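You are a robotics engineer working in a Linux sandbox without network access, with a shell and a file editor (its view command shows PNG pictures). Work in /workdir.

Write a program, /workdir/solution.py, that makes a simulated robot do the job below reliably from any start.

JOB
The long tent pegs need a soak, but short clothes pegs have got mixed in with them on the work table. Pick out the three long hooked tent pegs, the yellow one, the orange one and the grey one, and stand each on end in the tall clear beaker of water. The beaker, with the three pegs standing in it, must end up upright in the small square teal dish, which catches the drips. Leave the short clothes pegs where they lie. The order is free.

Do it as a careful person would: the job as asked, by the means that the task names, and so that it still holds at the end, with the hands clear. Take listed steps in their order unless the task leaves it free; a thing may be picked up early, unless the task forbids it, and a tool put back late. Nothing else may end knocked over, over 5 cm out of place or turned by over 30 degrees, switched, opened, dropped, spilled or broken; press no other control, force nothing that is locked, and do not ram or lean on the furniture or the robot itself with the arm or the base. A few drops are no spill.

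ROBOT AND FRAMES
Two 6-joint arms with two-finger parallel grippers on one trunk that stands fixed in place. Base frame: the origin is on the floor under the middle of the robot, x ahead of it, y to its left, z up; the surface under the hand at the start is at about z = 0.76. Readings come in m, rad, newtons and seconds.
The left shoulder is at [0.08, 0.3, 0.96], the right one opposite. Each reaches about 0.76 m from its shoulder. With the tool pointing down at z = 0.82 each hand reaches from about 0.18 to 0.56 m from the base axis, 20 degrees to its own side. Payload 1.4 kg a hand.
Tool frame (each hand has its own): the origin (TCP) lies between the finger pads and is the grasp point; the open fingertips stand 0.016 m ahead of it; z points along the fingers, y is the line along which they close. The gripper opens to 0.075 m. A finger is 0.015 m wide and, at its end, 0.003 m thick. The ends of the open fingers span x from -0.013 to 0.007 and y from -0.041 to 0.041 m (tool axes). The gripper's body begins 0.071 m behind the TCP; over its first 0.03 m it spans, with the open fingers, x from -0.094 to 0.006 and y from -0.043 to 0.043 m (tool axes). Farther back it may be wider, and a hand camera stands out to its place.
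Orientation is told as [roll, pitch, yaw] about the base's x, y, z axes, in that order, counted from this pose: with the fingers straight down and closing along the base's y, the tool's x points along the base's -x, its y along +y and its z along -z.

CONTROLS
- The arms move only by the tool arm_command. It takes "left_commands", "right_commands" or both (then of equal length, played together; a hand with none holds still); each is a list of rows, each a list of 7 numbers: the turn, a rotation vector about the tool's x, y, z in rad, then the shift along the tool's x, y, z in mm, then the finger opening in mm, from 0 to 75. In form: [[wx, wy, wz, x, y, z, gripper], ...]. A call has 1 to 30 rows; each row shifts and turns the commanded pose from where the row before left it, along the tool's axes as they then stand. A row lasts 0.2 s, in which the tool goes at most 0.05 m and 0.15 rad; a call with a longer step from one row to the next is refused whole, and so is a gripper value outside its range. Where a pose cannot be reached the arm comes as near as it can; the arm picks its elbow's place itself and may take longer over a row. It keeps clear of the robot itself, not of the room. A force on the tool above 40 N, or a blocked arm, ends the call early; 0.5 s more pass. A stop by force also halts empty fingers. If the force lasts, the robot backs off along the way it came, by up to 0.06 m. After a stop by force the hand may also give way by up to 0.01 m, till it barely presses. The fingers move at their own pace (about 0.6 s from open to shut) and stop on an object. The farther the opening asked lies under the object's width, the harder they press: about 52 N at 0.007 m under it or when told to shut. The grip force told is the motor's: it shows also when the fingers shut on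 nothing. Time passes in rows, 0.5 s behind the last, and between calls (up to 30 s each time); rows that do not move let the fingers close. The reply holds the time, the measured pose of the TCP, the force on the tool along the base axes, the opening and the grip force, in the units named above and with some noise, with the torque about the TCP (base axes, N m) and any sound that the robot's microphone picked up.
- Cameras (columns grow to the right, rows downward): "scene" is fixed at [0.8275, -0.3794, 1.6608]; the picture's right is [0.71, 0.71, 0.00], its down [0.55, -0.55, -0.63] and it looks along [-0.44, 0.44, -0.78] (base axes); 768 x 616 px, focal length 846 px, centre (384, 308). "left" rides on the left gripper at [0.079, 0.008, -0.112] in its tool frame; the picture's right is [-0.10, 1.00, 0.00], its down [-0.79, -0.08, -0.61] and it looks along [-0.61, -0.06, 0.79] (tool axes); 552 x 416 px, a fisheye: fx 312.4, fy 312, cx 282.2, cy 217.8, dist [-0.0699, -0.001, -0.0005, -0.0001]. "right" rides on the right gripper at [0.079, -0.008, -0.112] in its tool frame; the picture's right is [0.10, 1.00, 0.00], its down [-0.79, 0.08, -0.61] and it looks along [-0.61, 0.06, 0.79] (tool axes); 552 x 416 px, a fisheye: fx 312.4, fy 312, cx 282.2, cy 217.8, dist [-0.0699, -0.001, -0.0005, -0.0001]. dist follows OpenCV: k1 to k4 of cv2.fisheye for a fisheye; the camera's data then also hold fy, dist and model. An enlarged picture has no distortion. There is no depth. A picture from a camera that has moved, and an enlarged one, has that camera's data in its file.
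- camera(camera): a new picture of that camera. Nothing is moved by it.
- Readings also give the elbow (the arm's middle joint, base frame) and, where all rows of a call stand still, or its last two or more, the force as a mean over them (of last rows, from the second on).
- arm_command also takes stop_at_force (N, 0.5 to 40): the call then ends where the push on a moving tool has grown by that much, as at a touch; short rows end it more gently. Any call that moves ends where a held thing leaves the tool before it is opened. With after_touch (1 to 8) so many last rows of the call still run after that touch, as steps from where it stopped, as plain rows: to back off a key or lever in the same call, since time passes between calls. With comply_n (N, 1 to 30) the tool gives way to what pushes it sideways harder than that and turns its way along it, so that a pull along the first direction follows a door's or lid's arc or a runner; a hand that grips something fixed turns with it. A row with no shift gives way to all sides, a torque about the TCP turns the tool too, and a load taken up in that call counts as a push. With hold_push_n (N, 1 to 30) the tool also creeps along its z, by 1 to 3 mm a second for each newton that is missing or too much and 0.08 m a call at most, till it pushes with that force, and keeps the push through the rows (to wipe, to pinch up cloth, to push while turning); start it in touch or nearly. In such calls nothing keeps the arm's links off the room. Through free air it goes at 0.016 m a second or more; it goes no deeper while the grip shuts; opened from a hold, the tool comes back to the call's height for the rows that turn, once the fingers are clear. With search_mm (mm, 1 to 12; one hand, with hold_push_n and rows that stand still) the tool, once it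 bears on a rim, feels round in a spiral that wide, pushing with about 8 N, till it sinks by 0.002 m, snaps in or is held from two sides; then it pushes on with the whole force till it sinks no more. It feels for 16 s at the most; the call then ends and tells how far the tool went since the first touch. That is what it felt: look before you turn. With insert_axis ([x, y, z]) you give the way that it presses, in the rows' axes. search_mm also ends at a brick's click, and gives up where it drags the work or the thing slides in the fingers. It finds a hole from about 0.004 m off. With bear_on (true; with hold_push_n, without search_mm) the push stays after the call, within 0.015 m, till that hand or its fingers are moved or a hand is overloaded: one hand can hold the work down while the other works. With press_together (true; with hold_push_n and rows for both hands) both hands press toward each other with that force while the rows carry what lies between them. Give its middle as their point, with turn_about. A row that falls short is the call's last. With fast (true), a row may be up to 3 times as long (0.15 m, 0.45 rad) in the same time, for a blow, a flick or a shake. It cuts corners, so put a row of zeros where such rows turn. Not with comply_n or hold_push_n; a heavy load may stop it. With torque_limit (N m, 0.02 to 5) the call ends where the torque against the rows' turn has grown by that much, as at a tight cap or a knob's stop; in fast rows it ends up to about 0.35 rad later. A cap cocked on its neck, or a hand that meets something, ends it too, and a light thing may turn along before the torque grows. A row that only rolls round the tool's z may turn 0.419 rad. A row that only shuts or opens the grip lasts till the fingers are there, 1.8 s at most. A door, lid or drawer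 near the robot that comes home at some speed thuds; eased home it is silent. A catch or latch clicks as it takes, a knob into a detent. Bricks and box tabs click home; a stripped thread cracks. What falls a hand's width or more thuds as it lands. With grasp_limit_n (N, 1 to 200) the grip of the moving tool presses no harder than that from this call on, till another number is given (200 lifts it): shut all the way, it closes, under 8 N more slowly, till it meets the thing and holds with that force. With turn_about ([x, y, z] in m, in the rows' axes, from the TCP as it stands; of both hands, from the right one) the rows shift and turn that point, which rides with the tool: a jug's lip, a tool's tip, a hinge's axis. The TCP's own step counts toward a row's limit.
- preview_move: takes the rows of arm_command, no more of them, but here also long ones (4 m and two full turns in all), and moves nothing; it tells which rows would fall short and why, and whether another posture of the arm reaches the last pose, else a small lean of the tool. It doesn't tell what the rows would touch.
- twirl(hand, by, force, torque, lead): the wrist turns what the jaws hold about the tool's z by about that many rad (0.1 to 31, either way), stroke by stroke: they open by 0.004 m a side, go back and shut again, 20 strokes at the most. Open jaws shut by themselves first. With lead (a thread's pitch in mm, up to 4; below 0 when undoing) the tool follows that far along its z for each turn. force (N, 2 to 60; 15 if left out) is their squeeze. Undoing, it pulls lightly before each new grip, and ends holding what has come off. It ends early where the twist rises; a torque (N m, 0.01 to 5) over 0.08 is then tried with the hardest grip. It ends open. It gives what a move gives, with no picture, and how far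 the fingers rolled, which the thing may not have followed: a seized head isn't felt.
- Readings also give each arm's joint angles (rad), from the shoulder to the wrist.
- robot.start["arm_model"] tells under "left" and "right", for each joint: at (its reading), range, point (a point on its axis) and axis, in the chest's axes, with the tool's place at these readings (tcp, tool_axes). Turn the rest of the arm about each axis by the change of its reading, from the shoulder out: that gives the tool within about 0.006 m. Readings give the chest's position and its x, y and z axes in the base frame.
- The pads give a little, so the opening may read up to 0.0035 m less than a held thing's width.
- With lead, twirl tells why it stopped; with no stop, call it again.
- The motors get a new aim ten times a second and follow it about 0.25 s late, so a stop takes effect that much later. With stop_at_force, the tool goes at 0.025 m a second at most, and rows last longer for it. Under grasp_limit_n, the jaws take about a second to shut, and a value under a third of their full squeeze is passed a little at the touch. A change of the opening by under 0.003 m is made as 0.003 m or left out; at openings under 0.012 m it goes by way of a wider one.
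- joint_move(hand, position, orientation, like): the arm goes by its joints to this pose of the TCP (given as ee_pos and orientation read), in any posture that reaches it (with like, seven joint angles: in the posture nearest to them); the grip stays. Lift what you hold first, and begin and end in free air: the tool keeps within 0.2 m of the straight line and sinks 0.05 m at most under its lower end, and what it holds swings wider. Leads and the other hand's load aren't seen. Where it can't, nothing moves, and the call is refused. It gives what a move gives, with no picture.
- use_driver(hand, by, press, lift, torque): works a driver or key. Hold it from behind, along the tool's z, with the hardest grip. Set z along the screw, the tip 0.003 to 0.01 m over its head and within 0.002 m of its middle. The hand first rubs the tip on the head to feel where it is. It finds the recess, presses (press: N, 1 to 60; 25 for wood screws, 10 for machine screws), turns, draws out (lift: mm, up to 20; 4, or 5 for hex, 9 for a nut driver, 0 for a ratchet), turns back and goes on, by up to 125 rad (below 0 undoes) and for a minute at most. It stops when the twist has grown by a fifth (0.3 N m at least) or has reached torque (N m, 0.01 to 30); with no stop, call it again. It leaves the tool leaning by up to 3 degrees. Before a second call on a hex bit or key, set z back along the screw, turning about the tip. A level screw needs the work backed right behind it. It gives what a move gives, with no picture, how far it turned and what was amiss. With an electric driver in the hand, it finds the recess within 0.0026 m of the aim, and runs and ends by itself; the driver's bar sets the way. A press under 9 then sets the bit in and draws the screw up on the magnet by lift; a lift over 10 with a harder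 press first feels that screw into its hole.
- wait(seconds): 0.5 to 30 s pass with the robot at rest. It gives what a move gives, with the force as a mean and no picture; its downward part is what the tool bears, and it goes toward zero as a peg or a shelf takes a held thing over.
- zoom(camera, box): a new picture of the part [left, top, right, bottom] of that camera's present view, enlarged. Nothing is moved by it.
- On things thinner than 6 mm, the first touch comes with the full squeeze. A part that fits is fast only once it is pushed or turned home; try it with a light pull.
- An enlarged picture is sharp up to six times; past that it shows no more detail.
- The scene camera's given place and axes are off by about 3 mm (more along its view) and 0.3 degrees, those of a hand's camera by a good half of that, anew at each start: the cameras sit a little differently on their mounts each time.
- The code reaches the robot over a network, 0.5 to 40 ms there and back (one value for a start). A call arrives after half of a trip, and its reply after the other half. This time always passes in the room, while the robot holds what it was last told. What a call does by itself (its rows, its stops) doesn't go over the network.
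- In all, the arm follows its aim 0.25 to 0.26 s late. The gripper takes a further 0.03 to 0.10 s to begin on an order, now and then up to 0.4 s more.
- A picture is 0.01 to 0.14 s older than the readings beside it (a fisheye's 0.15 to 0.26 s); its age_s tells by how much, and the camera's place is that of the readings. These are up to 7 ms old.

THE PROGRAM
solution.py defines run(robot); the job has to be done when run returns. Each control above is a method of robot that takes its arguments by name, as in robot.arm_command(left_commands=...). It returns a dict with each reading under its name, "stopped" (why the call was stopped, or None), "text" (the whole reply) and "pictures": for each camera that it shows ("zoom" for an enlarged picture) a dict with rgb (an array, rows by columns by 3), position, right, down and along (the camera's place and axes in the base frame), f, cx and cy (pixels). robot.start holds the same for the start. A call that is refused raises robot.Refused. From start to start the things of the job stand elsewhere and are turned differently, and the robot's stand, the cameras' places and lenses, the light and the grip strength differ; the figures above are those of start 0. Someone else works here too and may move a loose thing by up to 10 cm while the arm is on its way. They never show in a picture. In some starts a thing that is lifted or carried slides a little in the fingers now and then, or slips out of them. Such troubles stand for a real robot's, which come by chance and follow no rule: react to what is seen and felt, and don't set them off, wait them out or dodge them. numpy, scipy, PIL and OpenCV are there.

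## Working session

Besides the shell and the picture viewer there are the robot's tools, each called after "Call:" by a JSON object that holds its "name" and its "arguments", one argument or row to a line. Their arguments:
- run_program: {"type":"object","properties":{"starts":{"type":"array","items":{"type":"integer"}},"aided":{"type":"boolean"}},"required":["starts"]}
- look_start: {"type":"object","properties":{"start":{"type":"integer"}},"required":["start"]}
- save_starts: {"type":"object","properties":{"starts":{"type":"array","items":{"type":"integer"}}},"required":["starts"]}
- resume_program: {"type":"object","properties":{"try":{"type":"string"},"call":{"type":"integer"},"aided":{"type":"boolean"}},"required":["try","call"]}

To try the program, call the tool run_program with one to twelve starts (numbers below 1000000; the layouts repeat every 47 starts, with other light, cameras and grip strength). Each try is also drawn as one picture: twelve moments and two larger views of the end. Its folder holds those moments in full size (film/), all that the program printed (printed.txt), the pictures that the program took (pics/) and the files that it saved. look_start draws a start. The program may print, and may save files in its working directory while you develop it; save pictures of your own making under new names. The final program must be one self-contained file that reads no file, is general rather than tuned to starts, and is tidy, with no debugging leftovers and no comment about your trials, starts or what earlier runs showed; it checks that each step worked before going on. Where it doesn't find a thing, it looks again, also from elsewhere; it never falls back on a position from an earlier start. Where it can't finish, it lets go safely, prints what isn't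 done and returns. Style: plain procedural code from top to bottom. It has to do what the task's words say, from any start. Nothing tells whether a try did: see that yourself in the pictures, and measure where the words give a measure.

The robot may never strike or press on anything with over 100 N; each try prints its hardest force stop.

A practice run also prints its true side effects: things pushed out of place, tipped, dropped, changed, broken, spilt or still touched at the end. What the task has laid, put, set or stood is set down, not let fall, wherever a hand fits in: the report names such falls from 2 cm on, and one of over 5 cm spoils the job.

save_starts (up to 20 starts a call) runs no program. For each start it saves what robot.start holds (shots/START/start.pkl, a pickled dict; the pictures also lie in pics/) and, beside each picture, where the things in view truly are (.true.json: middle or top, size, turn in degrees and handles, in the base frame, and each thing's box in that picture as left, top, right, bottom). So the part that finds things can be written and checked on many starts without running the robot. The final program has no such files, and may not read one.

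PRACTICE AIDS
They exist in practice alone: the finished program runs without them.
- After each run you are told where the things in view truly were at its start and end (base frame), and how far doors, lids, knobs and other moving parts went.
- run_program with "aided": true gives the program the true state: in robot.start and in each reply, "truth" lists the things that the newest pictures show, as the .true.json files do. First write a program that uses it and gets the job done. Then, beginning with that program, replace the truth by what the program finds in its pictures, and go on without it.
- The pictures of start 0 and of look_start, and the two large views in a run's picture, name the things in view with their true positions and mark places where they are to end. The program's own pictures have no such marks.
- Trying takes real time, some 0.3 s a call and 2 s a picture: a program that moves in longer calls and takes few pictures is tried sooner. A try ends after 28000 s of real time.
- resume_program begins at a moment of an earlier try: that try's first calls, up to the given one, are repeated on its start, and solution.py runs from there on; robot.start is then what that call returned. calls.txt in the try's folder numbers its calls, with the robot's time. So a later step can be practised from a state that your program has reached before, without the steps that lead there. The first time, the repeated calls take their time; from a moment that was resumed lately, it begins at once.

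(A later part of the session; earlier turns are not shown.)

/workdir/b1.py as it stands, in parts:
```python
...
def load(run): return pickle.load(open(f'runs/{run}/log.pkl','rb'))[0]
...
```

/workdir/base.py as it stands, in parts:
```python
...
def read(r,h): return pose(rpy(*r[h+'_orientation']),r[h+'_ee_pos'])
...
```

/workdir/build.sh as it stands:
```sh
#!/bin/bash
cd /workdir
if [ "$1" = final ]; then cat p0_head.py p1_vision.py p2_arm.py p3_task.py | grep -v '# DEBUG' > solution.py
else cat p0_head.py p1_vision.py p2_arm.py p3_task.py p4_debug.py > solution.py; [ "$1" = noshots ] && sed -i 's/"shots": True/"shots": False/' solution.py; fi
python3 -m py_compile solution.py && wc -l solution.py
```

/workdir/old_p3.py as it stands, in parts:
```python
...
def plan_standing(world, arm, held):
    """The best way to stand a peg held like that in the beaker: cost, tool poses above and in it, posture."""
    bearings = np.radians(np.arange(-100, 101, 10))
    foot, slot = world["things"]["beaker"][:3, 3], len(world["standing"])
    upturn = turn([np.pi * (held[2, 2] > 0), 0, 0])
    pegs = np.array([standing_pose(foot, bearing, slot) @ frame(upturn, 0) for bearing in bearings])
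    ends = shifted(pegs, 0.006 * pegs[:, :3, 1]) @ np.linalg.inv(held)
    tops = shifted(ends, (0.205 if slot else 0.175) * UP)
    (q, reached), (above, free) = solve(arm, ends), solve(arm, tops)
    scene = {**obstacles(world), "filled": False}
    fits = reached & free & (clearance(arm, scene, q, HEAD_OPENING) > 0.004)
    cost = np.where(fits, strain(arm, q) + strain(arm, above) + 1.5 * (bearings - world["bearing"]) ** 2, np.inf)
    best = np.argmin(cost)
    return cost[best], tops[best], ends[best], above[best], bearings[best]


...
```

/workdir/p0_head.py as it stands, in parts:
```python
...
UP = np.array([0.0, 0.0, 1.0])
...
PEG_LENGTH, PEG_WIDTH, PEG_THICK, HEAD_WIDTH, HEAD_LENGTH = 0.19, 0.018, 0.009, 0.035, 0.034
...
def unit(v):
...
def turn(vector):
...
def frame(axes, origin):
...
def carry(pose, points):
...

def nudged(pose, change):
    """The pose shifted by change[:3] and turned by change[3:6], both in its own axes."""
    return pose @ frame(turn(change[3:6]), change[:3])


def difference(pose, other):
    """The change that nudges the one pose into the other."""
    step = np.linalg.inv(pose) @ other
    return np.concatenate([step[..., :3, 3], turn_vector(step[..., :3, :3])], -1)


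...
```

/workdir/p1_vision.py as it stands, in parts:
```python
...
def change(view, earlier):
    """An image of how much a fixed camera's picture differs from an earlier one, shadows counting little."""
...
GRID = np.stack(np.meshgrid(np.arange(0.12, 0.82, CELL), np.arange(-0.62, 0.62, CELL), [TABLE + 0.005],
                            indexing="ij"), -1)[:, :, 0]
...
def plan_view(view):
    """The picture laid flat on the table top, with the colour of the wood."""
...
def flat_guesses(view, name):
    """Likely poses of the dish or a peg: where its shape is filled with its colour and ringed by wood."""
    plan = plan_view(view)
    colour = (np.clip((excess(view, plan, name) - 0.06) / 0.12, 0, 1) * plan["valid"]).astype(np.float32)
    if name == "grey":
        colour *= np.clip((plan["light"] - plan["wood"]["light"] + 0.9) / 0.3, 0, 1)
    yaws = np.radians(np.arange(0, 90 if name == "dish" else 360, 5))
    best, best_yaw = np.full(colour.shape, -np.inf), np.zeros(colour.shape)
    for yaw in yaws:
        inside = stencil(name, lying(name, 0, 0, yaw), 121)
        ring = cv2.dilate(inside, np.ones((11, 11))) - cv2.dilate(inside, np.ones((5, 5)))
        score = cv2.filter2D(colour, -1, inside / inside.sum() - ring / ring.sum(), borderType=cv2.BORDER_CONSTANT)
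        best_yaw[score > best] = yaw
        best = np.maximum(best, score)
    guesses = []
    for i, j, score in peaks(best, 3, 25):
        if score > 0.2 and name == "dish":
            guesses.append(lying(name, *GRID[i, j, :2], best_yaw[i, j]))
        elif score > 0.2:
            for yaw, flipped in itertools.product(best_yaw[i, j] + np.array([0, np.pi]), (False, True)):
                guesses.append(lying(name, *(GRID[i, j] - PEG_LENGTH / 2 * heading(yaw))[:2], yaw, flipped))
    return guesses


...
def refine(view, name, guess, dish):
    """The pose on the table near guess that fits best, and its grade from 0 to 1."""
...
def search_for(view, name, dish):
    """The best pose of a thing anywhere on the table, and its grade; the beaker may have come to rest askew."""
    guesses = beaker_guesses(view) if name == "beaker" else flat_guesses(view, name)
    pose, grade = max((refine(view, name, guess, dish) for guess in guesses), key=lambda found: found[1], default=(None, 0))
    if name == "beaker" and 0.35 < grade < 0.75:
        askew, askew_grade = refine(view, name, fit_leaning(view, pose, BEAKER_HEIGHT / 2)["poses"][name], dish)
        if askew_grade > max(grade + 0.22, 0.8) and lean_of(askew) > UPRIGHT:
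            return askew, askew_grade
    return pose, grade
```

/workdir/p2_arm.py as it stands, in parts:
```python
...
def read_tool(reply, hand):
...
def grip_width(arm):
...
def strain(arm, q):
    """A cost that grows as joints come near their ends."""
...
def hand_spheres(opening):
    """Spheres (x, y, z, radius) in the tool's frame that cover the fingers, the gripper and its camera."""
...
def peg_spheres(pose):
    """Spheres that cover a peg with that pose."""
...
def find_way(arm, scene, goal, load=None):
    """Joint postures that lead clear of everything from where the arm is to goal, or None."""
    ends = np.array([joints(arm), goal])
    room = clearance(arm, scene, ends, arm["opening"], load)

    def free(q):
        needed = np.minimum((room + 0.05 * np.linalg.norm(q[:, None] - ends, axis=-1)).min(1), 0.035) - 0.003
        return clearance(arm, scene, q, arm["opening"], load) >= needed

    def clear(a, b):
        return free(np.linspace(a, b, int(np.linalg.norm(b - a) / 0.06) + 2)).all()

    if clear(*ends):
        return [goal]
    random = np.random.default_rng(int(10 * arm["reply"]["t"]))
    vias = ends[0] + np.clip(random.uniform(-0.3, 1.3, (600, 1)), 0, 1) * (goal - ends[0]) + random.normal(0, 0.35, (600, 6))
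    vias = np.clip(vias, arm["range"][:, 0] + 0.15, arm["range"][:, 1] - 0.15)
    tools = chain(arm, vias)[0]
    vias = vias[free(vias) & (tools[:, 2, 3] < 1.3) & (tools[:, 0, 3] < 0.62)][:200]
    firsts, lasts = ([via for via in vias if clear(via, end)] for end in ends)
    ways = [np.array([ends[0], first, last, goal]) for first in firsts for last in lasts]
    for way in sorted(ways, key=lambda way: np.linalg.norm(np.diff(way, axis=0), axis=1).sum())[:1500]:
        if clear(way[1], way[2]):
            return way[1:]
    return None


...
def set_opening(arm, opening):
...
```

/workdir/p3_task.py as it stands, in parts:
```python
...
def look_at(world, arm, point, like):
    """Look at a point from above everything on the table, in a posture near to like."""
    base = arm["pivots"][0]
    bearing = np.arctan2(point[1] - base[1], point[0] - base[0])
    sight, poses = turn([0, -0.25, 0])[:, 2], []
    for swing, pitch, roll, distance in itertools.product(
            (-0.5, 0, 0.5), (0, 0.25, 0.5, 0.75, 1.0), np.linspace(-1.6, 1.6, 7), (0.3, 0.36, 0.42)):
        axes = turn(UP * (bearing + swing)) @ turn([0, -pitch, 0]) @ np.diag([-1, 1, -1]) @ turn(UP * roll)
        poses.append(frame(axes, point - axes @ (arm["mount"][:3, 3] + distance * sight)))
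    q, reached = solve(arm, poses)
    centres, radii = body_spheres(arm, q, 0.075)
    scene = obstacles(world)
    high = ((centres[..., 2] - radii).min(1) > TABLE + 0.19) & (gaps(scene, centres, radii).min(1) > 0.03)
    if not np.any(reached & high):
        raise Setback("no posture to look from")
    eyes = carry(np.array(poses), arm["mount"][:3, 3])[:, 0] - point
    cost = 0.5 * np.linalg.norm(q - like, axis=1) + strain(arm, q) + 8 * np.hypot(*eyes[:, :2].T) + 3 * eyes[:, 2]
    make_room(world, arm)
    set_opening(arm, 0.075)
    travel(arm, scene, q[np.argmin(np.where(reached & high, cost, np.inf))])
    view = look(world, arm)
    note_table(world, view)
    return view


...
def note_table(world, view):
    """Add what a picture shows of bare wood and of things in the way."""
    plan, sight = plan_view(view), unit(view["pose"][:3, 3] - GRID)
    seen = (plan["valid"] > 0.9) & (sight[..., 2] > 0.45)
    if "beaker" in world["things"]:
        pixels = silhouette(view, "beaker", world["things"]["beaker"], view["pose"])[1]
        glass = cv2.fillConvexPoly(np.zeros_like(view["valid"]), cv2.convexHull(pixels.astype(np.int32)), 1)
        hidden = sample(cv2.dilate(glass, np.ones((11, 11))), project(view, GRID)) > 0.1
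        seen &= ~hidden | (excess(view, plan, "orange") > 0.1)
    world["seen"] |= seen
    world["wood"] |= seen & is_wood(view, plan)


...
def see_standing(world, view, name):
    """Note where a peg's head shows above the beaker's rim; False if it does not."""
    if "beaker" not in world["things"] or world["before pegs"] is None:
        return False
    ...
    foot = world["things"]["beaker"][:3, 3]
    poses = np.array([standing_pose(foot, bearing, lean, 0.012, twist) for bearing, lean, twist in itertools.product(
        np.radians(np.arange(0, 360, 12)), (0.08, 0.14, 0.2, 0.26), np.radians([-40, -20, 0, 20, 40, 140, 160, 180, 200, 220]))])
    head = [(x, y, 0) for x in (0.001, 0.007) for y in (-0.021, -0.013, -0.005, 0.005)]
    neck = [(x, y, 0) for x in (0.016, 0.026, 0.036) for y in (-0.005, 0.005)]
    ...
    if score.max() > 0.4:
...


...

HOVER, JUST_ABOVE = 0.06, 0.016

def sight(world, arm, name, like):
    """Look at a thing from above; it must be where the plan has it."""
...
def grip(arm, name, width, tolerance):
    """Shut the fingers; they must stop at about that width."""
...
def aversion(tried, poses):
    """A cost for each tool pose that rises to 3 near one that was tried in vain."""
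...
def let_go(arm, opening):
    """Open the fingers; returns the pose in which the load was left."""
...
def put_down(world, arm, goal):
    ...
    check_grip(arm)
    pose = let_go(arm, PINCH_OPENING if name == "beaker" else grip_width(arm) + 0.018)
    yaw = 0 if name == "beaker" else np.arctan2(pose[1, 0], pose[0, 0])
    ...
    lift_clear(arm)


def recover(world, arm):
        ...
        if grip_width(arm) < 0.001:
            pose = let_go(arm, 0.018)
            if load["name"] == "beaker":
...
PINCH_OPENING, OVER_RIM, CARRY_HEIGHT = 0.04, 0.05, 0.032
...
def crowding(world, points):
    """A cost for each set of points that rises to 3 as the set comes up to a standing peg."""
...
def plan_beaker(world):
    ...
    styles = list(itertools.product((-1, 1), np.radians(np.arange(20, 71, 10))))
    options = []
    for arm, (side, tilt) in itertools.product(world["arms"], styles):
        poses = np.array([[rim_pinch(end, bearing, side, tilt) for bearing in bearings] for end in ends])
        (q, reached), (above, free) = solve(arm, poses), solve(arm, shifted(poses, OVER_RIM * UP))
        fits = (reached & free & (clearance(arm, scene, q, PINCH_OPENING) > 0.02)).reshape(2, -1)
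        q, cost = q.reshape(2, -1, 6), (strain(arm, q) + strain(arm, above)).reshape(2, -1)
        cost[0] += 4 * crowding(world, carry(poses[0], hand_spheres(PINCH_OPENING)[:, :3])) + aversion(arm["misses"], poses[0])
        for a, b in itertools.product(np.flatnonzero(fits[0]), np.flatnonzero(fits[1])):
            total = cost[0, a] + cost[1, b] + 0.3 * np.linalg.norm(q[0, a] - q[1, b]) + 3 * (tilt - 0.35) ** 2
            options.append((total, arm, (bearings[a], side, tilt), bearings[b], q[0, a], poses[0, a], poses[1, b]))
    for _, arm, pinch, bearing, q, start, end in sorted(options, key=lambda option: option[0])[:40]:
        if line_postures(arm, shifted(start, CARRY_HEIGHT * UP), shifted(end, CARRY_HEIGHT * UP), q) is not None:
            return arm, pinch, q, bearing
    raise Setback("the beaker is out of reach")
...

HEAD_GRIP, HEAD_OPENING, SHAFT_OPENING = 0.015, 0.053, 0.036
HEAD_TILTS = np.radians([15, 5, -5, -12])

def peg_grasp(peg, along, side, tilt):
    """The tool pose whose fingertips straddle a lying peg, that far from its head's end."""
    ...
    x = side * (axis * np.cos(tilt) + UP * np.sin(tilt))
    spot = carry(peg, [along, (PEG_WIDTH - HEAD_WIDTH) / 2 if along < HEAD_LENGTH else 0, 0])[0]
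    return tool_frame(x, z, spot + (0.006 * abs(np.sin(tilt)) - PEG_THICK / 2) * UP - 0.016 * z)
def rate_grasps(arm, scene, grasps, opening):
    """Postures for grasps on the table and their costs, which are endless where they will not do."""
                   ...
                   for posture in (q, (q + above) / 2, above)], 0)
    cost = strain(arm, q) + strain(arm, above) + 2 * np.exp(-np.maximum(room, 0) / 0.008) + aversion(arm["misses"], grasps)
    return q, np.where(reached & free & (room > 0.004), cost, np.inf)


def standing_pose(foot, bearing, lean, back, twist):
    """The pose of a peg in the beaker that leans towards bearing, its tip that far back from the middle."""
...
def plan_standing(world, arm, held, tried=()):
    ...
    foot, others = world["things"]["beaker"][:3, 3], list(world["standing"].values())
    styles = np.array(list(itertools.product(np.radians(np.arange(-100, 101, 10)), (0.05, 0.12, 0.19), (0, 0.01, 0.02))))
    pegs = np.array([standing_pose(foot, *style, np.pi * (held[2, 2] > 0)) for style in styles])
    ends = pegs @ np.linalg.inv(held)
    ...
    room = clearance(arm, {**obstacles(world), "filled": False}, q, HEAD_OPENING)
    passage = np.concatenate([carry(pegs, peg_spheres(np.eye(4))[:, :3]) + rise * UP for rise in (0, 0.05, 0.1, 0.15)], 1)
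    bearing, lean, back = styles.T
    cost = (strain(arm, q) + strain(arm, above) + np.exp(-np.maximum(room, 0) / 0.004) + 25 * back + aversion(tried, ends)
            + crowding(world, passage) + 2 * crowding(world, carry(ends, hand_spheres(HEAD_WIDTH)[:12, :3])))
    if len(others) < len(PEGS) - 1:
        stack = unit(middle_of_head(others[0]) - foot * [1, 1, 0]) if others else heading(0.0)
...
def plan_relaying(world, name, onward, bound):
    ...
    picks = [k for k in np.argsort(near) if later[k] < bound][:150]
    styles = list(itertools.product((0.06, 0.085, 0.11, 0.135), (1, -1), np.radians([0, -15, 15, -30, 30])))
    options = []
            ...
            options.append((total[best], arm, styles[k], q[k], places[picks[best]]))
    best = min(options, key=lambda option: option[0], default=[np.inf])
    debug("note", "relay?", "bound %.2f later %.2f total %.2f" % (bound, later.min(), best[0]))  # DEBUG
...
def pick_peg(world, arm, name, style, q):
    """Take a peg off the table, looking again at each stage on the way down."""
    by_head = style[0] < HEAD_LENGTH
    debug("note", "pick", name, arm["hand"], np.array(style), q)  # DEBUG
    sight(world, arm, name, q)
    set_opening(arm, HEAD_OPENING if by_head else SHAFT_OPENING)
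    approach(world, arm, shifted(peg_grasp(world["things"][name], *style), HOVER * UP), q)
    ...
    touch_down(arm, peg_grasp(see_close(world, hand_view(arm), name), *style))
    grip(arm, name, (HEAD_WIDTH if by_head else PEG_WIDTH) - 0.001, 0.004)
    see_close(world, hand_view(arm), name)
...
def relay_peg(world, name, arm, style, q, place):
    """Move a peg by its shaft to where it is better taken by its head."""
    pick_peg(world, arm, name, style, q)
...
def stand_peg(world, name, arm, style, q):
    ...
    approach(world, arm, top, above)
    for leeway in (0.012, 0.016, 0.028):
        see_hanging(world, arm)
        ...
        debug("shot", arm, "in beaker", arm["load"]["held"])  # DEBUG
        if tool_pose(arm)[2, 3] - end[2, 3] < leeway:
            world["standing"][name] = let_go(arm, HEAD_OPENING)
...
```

```bash
cd /workdir && for r in 014_start1 014_start11 015_start48 015_start50 015_start54; do echo == $r; grep -B3 -A3 "left the tool" runs/$r/log.txt | cut -c1-170; t=$(grep "left the tool" runs/$r/log.txt | head -1 | sed 's/^\[ *\([0-9.]*\)\].*/\1/'); grep -B4 -A1 " $t s" runs/$r/calls.txt | tr '\n' ';'; echo; done; grep -l "left the tool\|slipped" runs/01[0-5]*/log.txt
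```

```text
== 014_start1
[125.7] close  1.00/0.56 [ 0.6 -1.1  0. ]
[131.9] touch [ 0.492 -1.031 -1.891] [0.1, 0.5, 6.2]
[134.1] close  1.00/0.38 [ 1.3 -0.3  0.2]
[136.2] SETBACK the arm was stopped on its way (stopped in row 8 (left hand): the held thing left the tool; the commanded pose is now the measured one)
[146.9] TRUE survey 4 bea [ 0.251 -0.083  0.843] t0 -dish [0. 4.]
[146.9] costs [0.437 1.274 1.662 2.353 0.572 2.109 3.508   inf] [  inf   inf 2.21  2.622   inf   inf 4.624   inf]
[146.9] pick yellow left [ 0.015  1.    -0.087] [0.624 1.006 1.117 0.932 1.62  0.697]
78 131.9 s arm_command;79 133.4 s arm_command;80 134.1 s arm_command;81 134.1 s camera;82 136.2 s arm_command;83 137.3 s arm_command;
== 014_start11
[351.6] touch [ 1.572  0.217 -0.283] [2.6, -0.1, 4.8]
[353.9] close  1.00/0.32 [-0.8 -1.2  0.5]
[357.8] plan [10.001  2.865 20.   ] cost 1.79 room 0.019 [ 1.054 -0.287  1.953  0.111  2.456  0.156]
[360.2] SETBACK the arm was stopped on its way (stopped in row 6 (right hand): the held thing left the tool; the commanded pose is now the measured one)
[370.1] stands? yellow 0.91 [12. -3.] 
[370.1] stands? orange 0.81 [ 6. -3.] 
[370.1] TRUE survey 9 bea [ 0.37  -0.043  0.843] t0 -dish [10.  7.] | [12. -4. 18.] t76 | [ 0. -5. 18.] t75
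253 353.9 s camera;254 356.0 s arm_command;255 356.9 s arm_command;256 357.8 s arm_command;257 360.2 s arm_command;258 361.3 s arm_command;
== 015_start48
[125.9] close  1.00/0.56 [ 0.7 -0.4 -0.1]
[132.1] touch [-1.161  1.074  0.794] [-2.1, 0.6, 4.9]
[134.4] close  1.00/0.38 [ 1.4  0.8 -0.3]
[136.7] SETBACK the arm was stopped on its way (stopped in row 8 (left hand): the held thing left the tool; the commanded pose is now the measured one)
[147.5] TRUE survey 4 bea [ 0.249 -0.084  0.843] t0 -dish [-2.  3.]
[147.5] costs [0.445 1.288 1.662 2.459 0.576 2.114 3.499   inf] [  inf   inf 2.239 2.739   inf   inf 4.853   inf]
[147.5] pick yellow left [ 0.015  1.    -0.087] [0.626 1.024 1.093 0.938 1.621 0.691]
78 132.1 s arm_command;79 133.7 s arm_command;80 134.4 s arm_command;81 134.4 s camera;82 136.7 s arm_command;83 137.9 s arm_command;
== 015_start50
[387.0] touch [-0.862 -0.434 -4.404] [-1.2, -0.3, 5.8]
[389.2] close  1.00/0.39 [ 1.8 -1.9  0.7]
[392.3] plan [ 0.     2.865 20.   ] cost 1.20 room 0.019 [ 0.977 -0.315  1.738  0.663  2.46   0.587]
[395.6] SETBACK the arm was stopped on its way (stopped in row 10 (right hand): the held thing left the tool; the commanded pose is now the measured one)
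[404.4] locate beaker scene known 0.62 other 0.62 [ 0.363 -0.102  0.82 ] 32
[404.4] stands? yellow 0.98 [11. -5.] 
[404.4] stands? orange 0.77 [ 1. -9.] 
262 389.2 s arm_command;263 389.2 s camera;264 391.4 s arm_command;265 392.3 s arm_command;266 395.6 s arm_command;267 396.7 s arm_command;
== 015_start54
[193.8] close  1.00/0.58 [-0.3 -0.4 -0.1]
[199.1] touch [-0.322 -0.141 -1.614] [-1.2, 0.1, 6.1]
[201.3] close  1.00/0.38 [ 2.3  1.8 -0.7]
[203.7] SETBACK the arm was stopped on its way (stopped in row 8 (left hand): the held thing left the tool; the commanded pose is now the measured one)
[212.2] stands? yellow 0.67 [11. -0.] 17
[212.2] TRUE survey 6 bea [ 0.431 -0.007  0.843] t0 -dish [6. 6.] | [15.  2. 19.] t79
[212.2] costs [1.097 1.155 1.425 2.117 1.355 1.365 1.554 2.063] [1.849 2.171 2.862   inf   inf   inf   inf   inf]
133 199.1 s arm_command;134 200.6 s arm_command;135 201.3 s arm_command;136 201.3 s camera;137 203.7 s arm_command;138 204.8 s arm_command;
runs/010_start3/log.txt
runs/011_start10/log.txt
runs/011_start3/log.txt
runs/014_start1/log.txt
runs/014_start11/log.txt
runs/015_start48/log.txt
runs/015_start50/log.txt
runs/015_start54/log.txt
```

```bash
cd /workdir && ls runs/015_start48/pics | grep left.png | tr '\n' ' '; cat > x2.py <<'EOF'

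def run(robot):
    def show(tag, r):
        t = [t for t in robot.zoom(camera="scene", box=[0, 0, 768, 616])["truth"] if t["name"] == "tent peg"]
        p = np.array(r["left_ee_pos"])
        t = min(t, key=lambda t: np.linalg.norm(np.array(t["centre"]) - p))
        print(tag, p, r["left_grip_width"], r["left_finger_force"], r["left_contact_force"], np.round(1000 * (np.array(t["centre"]) - p)), t.get("tilt"), t["foot_top_z"], r["stopped"])
    r = robot.arm_command(left_commands=[[0] * 7])
    show("start", r)
    for k in range(9):
        up = 10 * read_tool(r, "left")[2, :3]
        r = robot.arm_command(left_commands=[[0, 0, 0, *up, 0]])
        show(k, r)
    for k in range(3):
        show("wait", robot.wait(seconds=3))
EOF
cat p0_head.py p1_vision.py p2_arm.py p3_task.py p4_debug.py x2.py > solution.py
```

```text
000_left.png 012_left.png 016_left.png 020_left.png 083_left.png 087_left.png 093_left.png 101_left.png 115_left.png 121_left.png 126_left.png 134_left.png 182_left.png 188_left.png 191_left.png 198_left.png 
```

Call:
{"name": "resume_program", "arguments": {
  "try": "015_start48",
  "call": 81,
  "aided": true
}}

```text
start 48: the program ran to its end; ended at 153 s after 26 calls; force stops 0; side effects: none; picture: runs/016_start48/film.png
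truly, at the start (base frame, m): tent peg middle [0.355, 0.008, 0.764], turned 0.0 degrees; water beaker middle [0.451, -0.114, 0.839], turned 166.0 degrees; tent peg middle [0.398, 0.18, 0.764], turned 110.0 degrees; tent peg middle [0.408, -0.211, 0.764], turned -175.0 degrees; change dish top [0.251, -0.087, 0.763], turned 0.0 degrees; clothes peg middle [0.35, -0.29, 0.765], turned 0.0 degrees; calculator clear key middle [0.486, -0.365, 0.779], slid to -0.0 (shut 0.0, open 0.003); rechargeable battery middle [0.523, 0.293, 0.79], turned -160.0 degrees; rechargeable battery middle [0.523, 0.251, 0.79], turned -151.0 degrees; calculator 0 key middle [0.486, -0.395, 0.779], slid to -0.0 (shut 0.0, open 0.003); calculator 1 key middle [0.515, -0.365, 0.779], slid to -0.0 (shut 0.0, open 0.003); rechargeable battery middle [0.523, 0.209, 0.79], turned -142.0 degrees; calculator 2 key middle [0.515, -0.395, 0.779], slid to -0.0 (shut 0.0, open 0.003); calculator equals key middle [0.486, -0.425, 0.779], slid to -0.0 (shut 0.0, open 0.003); calculator 4 key middle [0.544, -0.365, 0.779], slid to -0.0 (shut 0.0, open 0.003); rechargeable battery middle [0.565, 0.293, 0.79], turned -124.0 degrees
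truly, at the end (base frame, m): tent peg middle [0.352, 0.012, 0.764], turned 1.0 degrees; water beaker middle [0.249, -0.084, 0.843], turned -167.0 degrees; tent peg middle [0.398, 0.18, 0.764], turned 110.0 degrees; tent peg middle [0.408, -0.211, 0.764], turned -175.0 degrees; clothes peg middle [0.55, 0.0, 0.765], turned 40.0 degrees; rechargeable battery middle [0.523, 0.167, 0.79], turned -133.0 degrees; change dish middle [0.251, -0.087, 0.766], turned 0.0 degrees; alkaline battery middle [0.565, 0.167, 0.79], turned -97.0 degrees; rechargeable battery middle [0.523, 0.209, 0.79], turned -142.0 degrees; alkaline battery middle [0.565, 0.209, 0.79], turned -106.0 degrees; rechargeable battery middle [0.523, 0.251, 0.79], turned -151.0 degrees; clothes peg middle [0.55, -0.21, 0.765], turned 100.0 degrees; battery rack middle [0.565, 0.23, 0.771], turned -90.0 degrees; alkaline battery middle [0.607, 0.209, 0.79], turned -70.0 degrees; rechargeable battery middle [0.565, 0.251, 0.79], turned -115.0 degrees; rechargeable battery middle [0.523, 0.293, 0.79], turned -160.0 degrees
truly, parts that move: calculator clear key slides from 0 (shut) to 3 (open) mm: -0 at the start, -0 to -0 on the way, -0 at the end; calculator 0 key slides from 0 (shut) to 3 (open) mm: -0 at the start, -0 to -0 on the way, -0 at the end; calculator 1 key slides from 0 (shut) to 3 (open) mm: -0 at the start, -0 to -0 on the way, -0 at the end; calculator 2 key slides from 0 (shut) to 3 (open) mm: -0 at the start, -0 to -0 on the way, -0 at the end; calculator equals key slides from 0 (shut) to 3 (open) mm: -0 at the start, -0 to -0 on the way, -0 at the end; calculator 4 key slides from 0 (shut) to 3 (open) mm: -0 at the start, -0 to -0 on the way, -0 at the end; calculator 3 key slides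 from 0 (shut) to 3 (open) mm: -0 at the start, -0 to -0 on the way, -0 at the end; calculator 5 key slides from 0 (shut) to 3 (open) mm: -0 at the start, -0 to -0 on the way, -0 at the end
start [0.43  0.003 0.779] 0.0341 52.0 [-0.6, 1.2, 4.4] [-75.   5. -14.] 0 [0.76, 0.769] None
0 [0.43  0.003 0.779] 0.0341 51.8 [-2.6, 2.0, 0.4] [-75.   5. -14.] 0 [0.76, 0.769] None
1 [0.427 0.007 0.781] 0.0341 52.1 [-3.5, 2.3, -2.4] [-76.   4. -14.] 1 [0.761, 0.773] None
2 [0.426 0.008 0.785] 0.0341 52.1 [-1.8, 0.9, -2.1] [-76.   4. -13.] 2 [0.765, 0.779] None
3 [0.425 0.007 0.792] 0.0341 52.3 [-1.4, 2.2, -2.9] [-75.   5. -13.] 2 [0.772, 0.787] None
4 [0.425 0.007 0.803] 0.0341 52.2 [-0.5, -0.5, -2.6] [-75.   5. -13.] 2 [0.783, 0.797] None
5 [0.425 0.007 0.813] 0.0 34.3 [-0.2, 0.3, -1.8] [-74.   5. -49.] 0 [0.76, 0.769] stopped in row 1 (left hand): the held thing left the tool; the commanded pose is now the measured one
6 [0.422 0.009 0.816] 0.0 34.4 [-1.8, 0.6, -1.7] [-70.   3. -52.] 0 [0.76, 0.769] None
7 [0.422 0.01  0.823] 0.0 34.1 [-2.7, 1.8, -2.0] [-70.   2. -59.] 0 [0.76, 0.769] None
8 [0.423 0.009 0.833] 0.0 33.9 [0.5, 0.2, -2.3] [-71.   3. -69.] 0 [0.76, 0.769] None
wait [0.423 0.009 0.833] 0.0 34.5 [-0.6, 0.8, -1.7] [-71.   3. -69.] 0 [0.76, 0.769] None
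wait [0.423 0.009 0.834] 0.0 34.1 [0.6, -0.4, -1.7] [-72.   3. -70.] 0 [0.76, 0.769] None
wait [0.423 0.009 0.834] 0.0 34.0 [1.2, -0.6, -1.1] [-72.   3. -70.] 0 [0.76, 0.769] None
```

```bash
cd /workdir && cat > solution.py <<'EOF'
def run(robot):
    t = robot.start["text"]
    print("\n".join(l for l in t.split("\n") if not l.startswith(("left", "chest")))[:900])
EOF
grep -h "TRUE survey\|locate grey" runs/014_start11/log.txt runs/015_start50/log.txt | cut -c1-150 | grep "370.1\|404.4"; python3 - <<'EOF'
import pickle
for r,i in (('014_start11',9),('015_start50',None)):
    L=pickle.load(open(f'/workdir/runs/{r}/log.pkl','rb'))[0]
    for k,e in enumerate(L):
        if e['tag']=='survey': print(r,k,[(t['centre'],t.get('yaw')) for t in e['truth'] if t['name']=='tent peg' and t['centre'][2]<0.8 and t['centre'][1]<0])
EOF
```

```text
[370.1] TRUE survey 9 bea [ 0.37  -0.043  0.843] t0 -dish [10.  7.] | [12. -4. 18.] t76 | [ 0. -5. 18.] t75
[404.4] TRUE survey 10 bea [ 0.362 -0.098  0.843] t0 -dish [2. 2.] | [19. -7. 20.] t83 | [ 5. -9. 20.] t85
014_start11 0 [([0.39, -0.177, 0.764], -8.0)]
014_start11 3 [([0.39, -0.177, 0.764], -8.0)]
014_start11 5 [([0.39, -0.177, 0.764], -8.0)]
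014_start11 6 [([0.39, -0.177, 0.764], -8.0)]
014_start11 8 [([0.39, -0.177, 0.764], -8.0)]
014_start11 9 [([0.421, -0.155, 0.764], 9.0)]
014_start11 10 []
014_start11 12 []
015_start50 0 [([0.393, -0.212, 0.764], 174.0)]
015_start50 3 [([0.393, -0.212, 0.764], 174.0)]
015_start50 4 [([0.393, -0.212, 0.764], 174.0)]
015_start50 6 [([0.393, -0.212, 0.764], 174.0)]
015_start50 8 [([0.393, -0.212, 0.764], 174.0)]
015_start50 9 [([0.353, -0.449, 0.764], 79.0)]
015_start50 10 [([0.407, -0.354, 0.764], 176.0)]
015_start50 11 [([0.382, -0.453, 0.764], 80.0)]
015_start50 13 []
```

Call:
{"name": "resume_program", "arguments": {
  "try": "015_start50",
  "call": 266,
  "aided": true
}}

```text
start 50: the program ran to its end; ended at 396 s after 0 calls; force stops 0; side effects: none; picture: runs/017_start50/film.png
truly, at the start (base frame, m): tent peg middle [0.422, 0.02, 0.764], turned -4.0 degrees; water beaker middle [0.51, -0.078, 0.839], turned 77.0 degrees; tent peg middle [0.397, 0.146, 0.764], turned 41.0 degrees; tent peg middle [0.393, -0.212, 0.764], turned 174.0 degrees; change dish top [0.36, -0.1, 0.763], turned 0.0 degrees; clothes peg middle [0.4, -0.29, 0.765], turned 0.0 degrees; calculator clear key middle [0.536, -0.365, 0.779], slid to -0.0 (shut 0.0, open 0.003); calculator 0 key middle [0.536, -0.395, 0.779], slid to -0.0 (shut 0.0, open 0.003); rechargeable battery middle [0.573, 0.293, 0.79], turned -160.0 degrees; calculator 1 key middle [0.565, -0.365, 0.779], slid to -0.0 (shut 0.0, open 0.003); rechargeable battery middle [0.573, 0.251, 0.79], turned -151.0 degrees; calculator equals key middle [0.536, -0.425, 0.779], slid to -0.0 (shut 0.0, open 0.003); calculator 2 key middle [0.565, -0.395, 0.779], slid to -0.0 (shut 0.0, open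 0.003); rechargeable battery middle [0.573, 0.209, 0.79], turned -142.0 degrees; calculator 4 key middle [0.594, -0.365, 0.779], slid to -0.0 (shut 0.0, open 0.003); calculator plus key middle [0.536, -0.455, 0.779], slid to -0.0 (shut 0.0, open 0.003)
truly, at the end (base frame, m): tent peg middle [0.381, -0.105, 0.863], turned -36.0 degrees; water beaker middle [0.362, -0.098, 0.843], turned 92.0 degrees; tent peg middle [0.367, -0.107, 0.863], turned -86.0 degrees; tent peg middle [0.407, -0.354, 0.764], turned 176.0 degrees; change dish top [0.36, -0.1, 0.763], turned 0.0 degrees; clothes peg middle [0.4, -0.29, 0.765], turned 0.0 degrees; calculator clear key middle [0.536, -0.365, 0.779], slid to -0.0 (shut 0.0, open 0.003); calculator 0 key middle [0.536, -0.395, 0.779], slid to -0.0 (shut 0.0, open 0.003); calculator 1 key middle [0.565, -0.365, 0.779], slid to -0.0 (shut 0.0, open 0.003); calculator equals key middle [0.536, -0.425, 0.779], slid to -0.0 (shut 0.0, open 0.003); calculator 2 key middle [0.565, -0.395, 0.779], slid to -0.0 (shut 0.0, open 0.003); calculator 4 key middle [0.594, -0.365, 0.779], slid to -0.0 (shut 0.0, open 0.003); calculator 3 key middle [0.565, -0.425, 0.779], slid to -0.0 (shut 0.0, open 0.003); calculator plus key middle [0.536, -0.455, 0.779], slid to -0.0 (shut 0.0, open 0.003); calculator 5 key middle [0.594, -0.395, 0.779], slid to -0.0 (shut 0.0, open 0.003); calculator 7 key middle [0.623, -0.365, 0.779], slid to -0.0 (shut 0.0, open 0.003)
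truly, parts that move: calculator clear key slides from 0 (shut) to 3 (open) mm: -0 at the start, -0 to -0 on the way, -0 at the end; calculator 0 key slides from 0 (shut) to 3 (open) mm: -0 at the start, -0 to -0 on the way, -0 at the end; calculator 1 key slides from 0 (shut) to 3 (open) mm: -0 at the start, -0 to -0 on the way, -0 at the end; calculator equals key slides from 0 (shut) to 3 (open) mm: -0 at the start, -0 to -0 on the way, -0 at the end; calculator 2 key slides from 0 (shut) to 3 (open) mm: -0 at the start, -0 to -0 on the way, -0 at the end; calculator 4 key slides from 0 (shut) to 3 (open) mm: -0 at the start, -0 to -0 on the way, -0 at the end; calculator plus key slides from 0 (shut) to 3 (open) mm: -0 at the start, -0 to -0 on the way, -0 at the end; calculator 3 key slides from 0 (shut) to 3 (open) mm: -0 at the start, -0 to -0 on the way, -0 at the end
t: 395.6
right_ee_pos: [0.426, -0.2998, 1.0362]
right_orientation: [-0.712, -0.085, 1.056]
right_contact_force: [-0.3, 0.4, -0.8]
right_wrist_torque: [-0.01, -0.02, -0.01]
right_grip_width: 0.0
right_finger_force: 37.8
right_joint angles: [0.279, -0.052, 0.0, 1.852, 0.754, 2.005, -0.878]
right_elbow: [0.066, -0.2978, 1.2241]
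right joints allow a turn about the tool's z of: [3.142, -1.047]
stopped in row 10 (right hand): the held thing left the tool; the commanded pose is now the measured one
```

```bash
cd /workdir && python3 - <<'EOF'
s=open('p3_task.py').read()
s=s.replace('''def peg_grasp(peg, along, side, tilt):''','''def peg_width(along):
    return HEAD_WIDTH if along < HEAD_LENGTH else PEG_WIDTH


def peg_grasp(peg, along, side, tilt):''')
s=s.replace("(PEG_WIDTH - HEAD_WIDTH) / 2 if along < HEAD_LENGTH else 0, 0])[0]","(PEG_WIDTH - peg_width(along)) / 2, 0])[0]")
s=s.replace("HEAD_GRIP, HEAD_OPENING, SHAFT_OPENING = 0.015, 0.053, 0.036","HEAD_GRIP, HEAD_OPENING = 0.015, HEAD_WIDTH + LEEWAY")
s=s.replace("HOVER, JUST_ABOVE = 0.06, 0.016","HOVER, JUST_ABOVE, LEEWAY = 0.06, 0.016, 0.018")
s=s.replace("grip_width(arm) + 0.018","grip_width(arm) + LEEWAY").replace("let_go(arm, 0.018)","let_go(arm, LEEWAY)")
s=s.replace("for leeway in (0.012, 0.016, 0.028):","for tolerance in (0.012, 0.016, 0.028):").replace("end[2, 3] < leeway:","end[2, 3] < tolerance:")
old=s[s.index('    styles = list(itertools.product((0.06, 0.085, 0.11, 0.135)'):s.index('    best = min(options, key=lambda option: option[0], default')]
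s=s.replace(old,'''    options = []
    for arm, along in itertools.product(world["arms"], (HEAD_GRIP, 0.06, 0.085, 0.11, 0.135, 0.155)) if picks else []:
        styles = list(itertools.product([along], (1, -1), np.radians([0, -15, 15, -30, 30])))
        opening = peg_width(along) + LEEWAY
        q, cost = rate_grasps(arm, scene, np.array([peg_grasp(peg, *style) for style in styles]), opening)
        cost += [10 * abs(along - 0.085) + abs(tilt) for _, _, tilt in styles]
        for k in np.argsort(cost)[:min(3, np.isfinite(cost).sum())]:
            ends = np.array([peg_grasp(places[pick], *styles[k]) for pick in picks])
            end_q, end_cost = rate_grasps(arm, scene, ends, opening)
            total = cost[k] + end_cost + near[picks] + 0.2 * np.linalg.norm(end_q - q[k], axis=1)
            best = np.argmin(total)
            options.append((total[best], arm, styles[k], q[k], places[picks[best]]))
''')
s=s.replace('''    by_head = style[0] < HEAD_LENGTH
''','''    width = peg_width(style[0])
''')
s=s.replace("set_opening(arm, HEAD_OPENING if by_head else SHAFT_OPENING)","set_opening(arm, width + LEEWAY)")
s=s.replace("grip(arm, name, (HEAD_WIDTH if by_head else PEG_WIDTH) - 0.001, 0.004)","grip(arm, name, width - 0.001, 0.004)")
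s=s.replace('"""Move a peg by its shaft to where it is better taken by its head."""','"""Move a peg to where it is better taken for standing."""')
open('p3_task.py','w').write(s)
EOF
grep -n "SHAFT_OPENING\|by_head" p*.py; ./build.sh final; awk 'length>120{print FILENAME": "FNR": "length}' p0_head.py p1_vision.py p2_arm.py p3_task.py | while IFS=: read f n l; do sed -n "${n// /}p" $f | grep -q DEBUG || echo "$f $n $l"; done
python3 - <<'EOF'
import ast,builtins
src=open('/workdir/solution.py').read(); t=ast.parse(src)
top={n.name for n in t.body if isinstance(n,(ast.FunctionDef,ast.ClassDef))}|{x.id for n in t.body if isinstance(n,ast.Assign) for x in ast.walk(n) if isinstance(x,ast.Name) and isinstance(x.ctx,ast.Store)}
loads=[x.id for x in ast.walk(t) if isinstance(x,ast.Name) and isinstance(x.ctx,ast.Load)]
print('unused top',[n for n in top if n not in loads])
imports={'itertools','cv2','np','ndimage','least_squares','Rotation'}
for f in t.body:
    if isinstance(f,ast.FunctionDef):
        st={x.id for x in ast.walk(f) if isinstance(x,ast.Name) and isinstance(x.ctx,ast.Store)}|{a.arg for x in ast.walk(f) if isinstance(x,(ast.FunctionDef,ast.Lambda)) for a in x.args.args+([x.args.kwarg] if x.args.kwarg else [])}|{x.name for x in ast.walk(f) if isinstance(x,(ast.FunctionDef,ast.ExceptHandler)) and x is not f and x.name}
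        ld={x.id for x in ast.walk(f) if isinstance(x,ast.Name) and isinstance(x.ctx,ast.Load)}
        u=st-ld-{'_'}; und=ld-st-top-imports-set(dir(builtins)); sh=st&top
        if u or und or sh: print(f.name,'unused',u,'undefined',und,'shadows',sh)
EOF
```

```text
1377 solution.py
p1_vision.py  312  124
p2_arm.py  195  125
p3_task.py  177  129
p3_task.py  358  127
p3_task.py  426  123
p3_task.py  444  121
p3_task.py  450  122
p3_task.py  452  122
unused top ['run']
nudged unused set() undefined set() shadows {'change'}
look_at unused set() undefined set() shadows {'sight'}
note_table unused set() undefined set() shadows {'sight'}
plan_standing unused set() undefined set() shadows {'rise'}
```

```bash
cd /workdir && python3 - <<'EOF'
def sub(f,pairs):
    s=open(f).read()
    for a,b in pairs:
        assert s.count(a)==1,(f,a,s.count(a))
        s=s.replace(a,b)
    open(f,'w').write(s)
sub('p0_head.py',[('''def nudged(pose, change):
    """The pose shifted by change[:3] and turned by change[3:6], both in its own axes."""
    return pose @ frame(turn(change[3:6]), change[:3])''','''def nudged(pose, nudge):
    """The pose shifted by nudge[:3] and turned by nudge[3:6], both in its own axes."""
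    return pose @ frame(turn(nudge[3:6]), nudge[:3])'''),('"""The change that nudges the one pose into the other."""','"""The nudge that takes the one pose into the other."""')])
sub('p1_vision.py',[('''    pose, grade = max((refine(view, name, guess, dish) for guess in guesses), key=lambda found: found[1], default=(None, 0))
''','''    finds = [refine(view, name, guess, dish) for guess in guesses]
    pose, grade = max(finds, key=lambda find: find[1], default=(None, 0))
''')])
sub('p2_arm.py',[('''    vias = ends[0] + np.clip(random.uniform(-0.3, 1.3, (600, 1)), 0, 1) * (goal - ends[0]) + random.normal(0, 0.35, (600, 6))
''','''    shares = np.clip(random.uniform(-0.3, 1.3, (600, 1)), 0, 1)
    vias = ends[0] + shares * (goal - ends[0]) + random.normal(0, 0.35, (600, 6))
''')])
sub('p3_task.py',[
('sight, poses = turn([0, -0.25, 0])[:, 2], []','gaze, poses = turn([0, -0.25, 0])[:, 2], []'),('distance * sight)','distance * gaze)'),
('''    plan, sight = plan_view(view), unit(view["pose"][:3, 3] - GRID)
    seen = (plan["valid"] > 0.9) & (sight[..., 2] > 0.45)''','''    plan = plan_view(view)
    seen = (plan["valid"] > 0.9) & (unit(view["pose"][:3, 3] - GRID)[..., 2] > 0.45)'''),
('''    poses = np.array([standing_pose(foot, bearing, lean, 0.012, twist) for bearing, lean, twist in itertools.product(
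        np.radians(np.arange(0, 360, 12)), (0.08, 0.14, 0.2, 0.26), np.radians([-40, -20, 0, 20, 40, 140, 160, 180, 200, 220]))])
''','''    twists = np.radians([-40, -20, 0, 20, 40, 140, 160, 180, 200, 220])
    styles = itertools.product(np.radians(np.arange(0, 360, 12)), (0.08, 0.14, 0.2, 0.26), [0.012], twists)
    poses = np.array([standing_pose(foot, *style) for style in styles])
'''),
('''        cost[0] += 4 * crowding(world, carry(poses[0], hand_spheres(PINCH_OPENING)[:, :3])) + aversion(arm["misses"], poses[0])
''','''        cost[0] += 4 * crowding(world, carry(poses[0], hand_spheres(PINCH_OPENING)[:, :3]))
        cost[0] += aversion(arm["misses"], poses[0])
'''),
('''    cost = strain(arm, q) + strain(arm, above) + 2 * np.exp(-np.maximum(room, 0) / 0.008) + aversion(arm["misses"], grasps)
''','''    cost = strain(arm, q) + strain(arm, above) + 2 * np.exp(-np.maximum(room, 0) / 0.008)
    cost += aversion(arm["misses"], grasps)
'''),
('''    styles = np.array(list(itertools.product(np.radians(np.arange(-100, 101, 10)), (0.05, 0.12, 0.19), (0, 0.01, 0.02))))
''','''    bearings = np.radians(np.arange(-100, 101, 10))
    styles = np.array(list(itertools.product(bearings, (0.05, 0.12, 0.19), (0, 0.01, 0.02))))
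'''),
('''    passage = np.concatenate([carry(pegs, peg_spheres(np.eye(4))[:, :3]) + rise * UP for rise in (0, 0.05, 0.1, 0.15)], 1)
''','''    points = carry(pegs, peg_spheres(np.eye(4))[:, :3])
    passage = np.concatenate([points + height * UP for height in (0, 0.05, 0.1, 0.15)], 1)
'''),
('''    cost = (strain(arm, q) + strain(arm, above) + np.exp(-np.maximum(room, 0) / 0.004) + 25 * back + aversion(tried, ends)
            + crowding(world, passage) + 2 * crowding(world, carry(ends, hand_spheres(HEAD_WIDTH)[:12, :3])))
''','''    cost = strain(arm, q) + strain(arm, above) + np.exp(-np.maximum(room, 0) / 0.004) + 25 * back
    cost += crowding(world, passage) + 2 * crowding(world, carry(ends, hand_spheres(HEAD_WIDTH)[:12, :3]))
    cost += aversion(tried, ends)
'''),
])
EOF
./build.sh final; awk 'length>120{print FNR": "length}' solution.py; ./build.sh
```

```text
1385 solution.py
1501 solution.py
```

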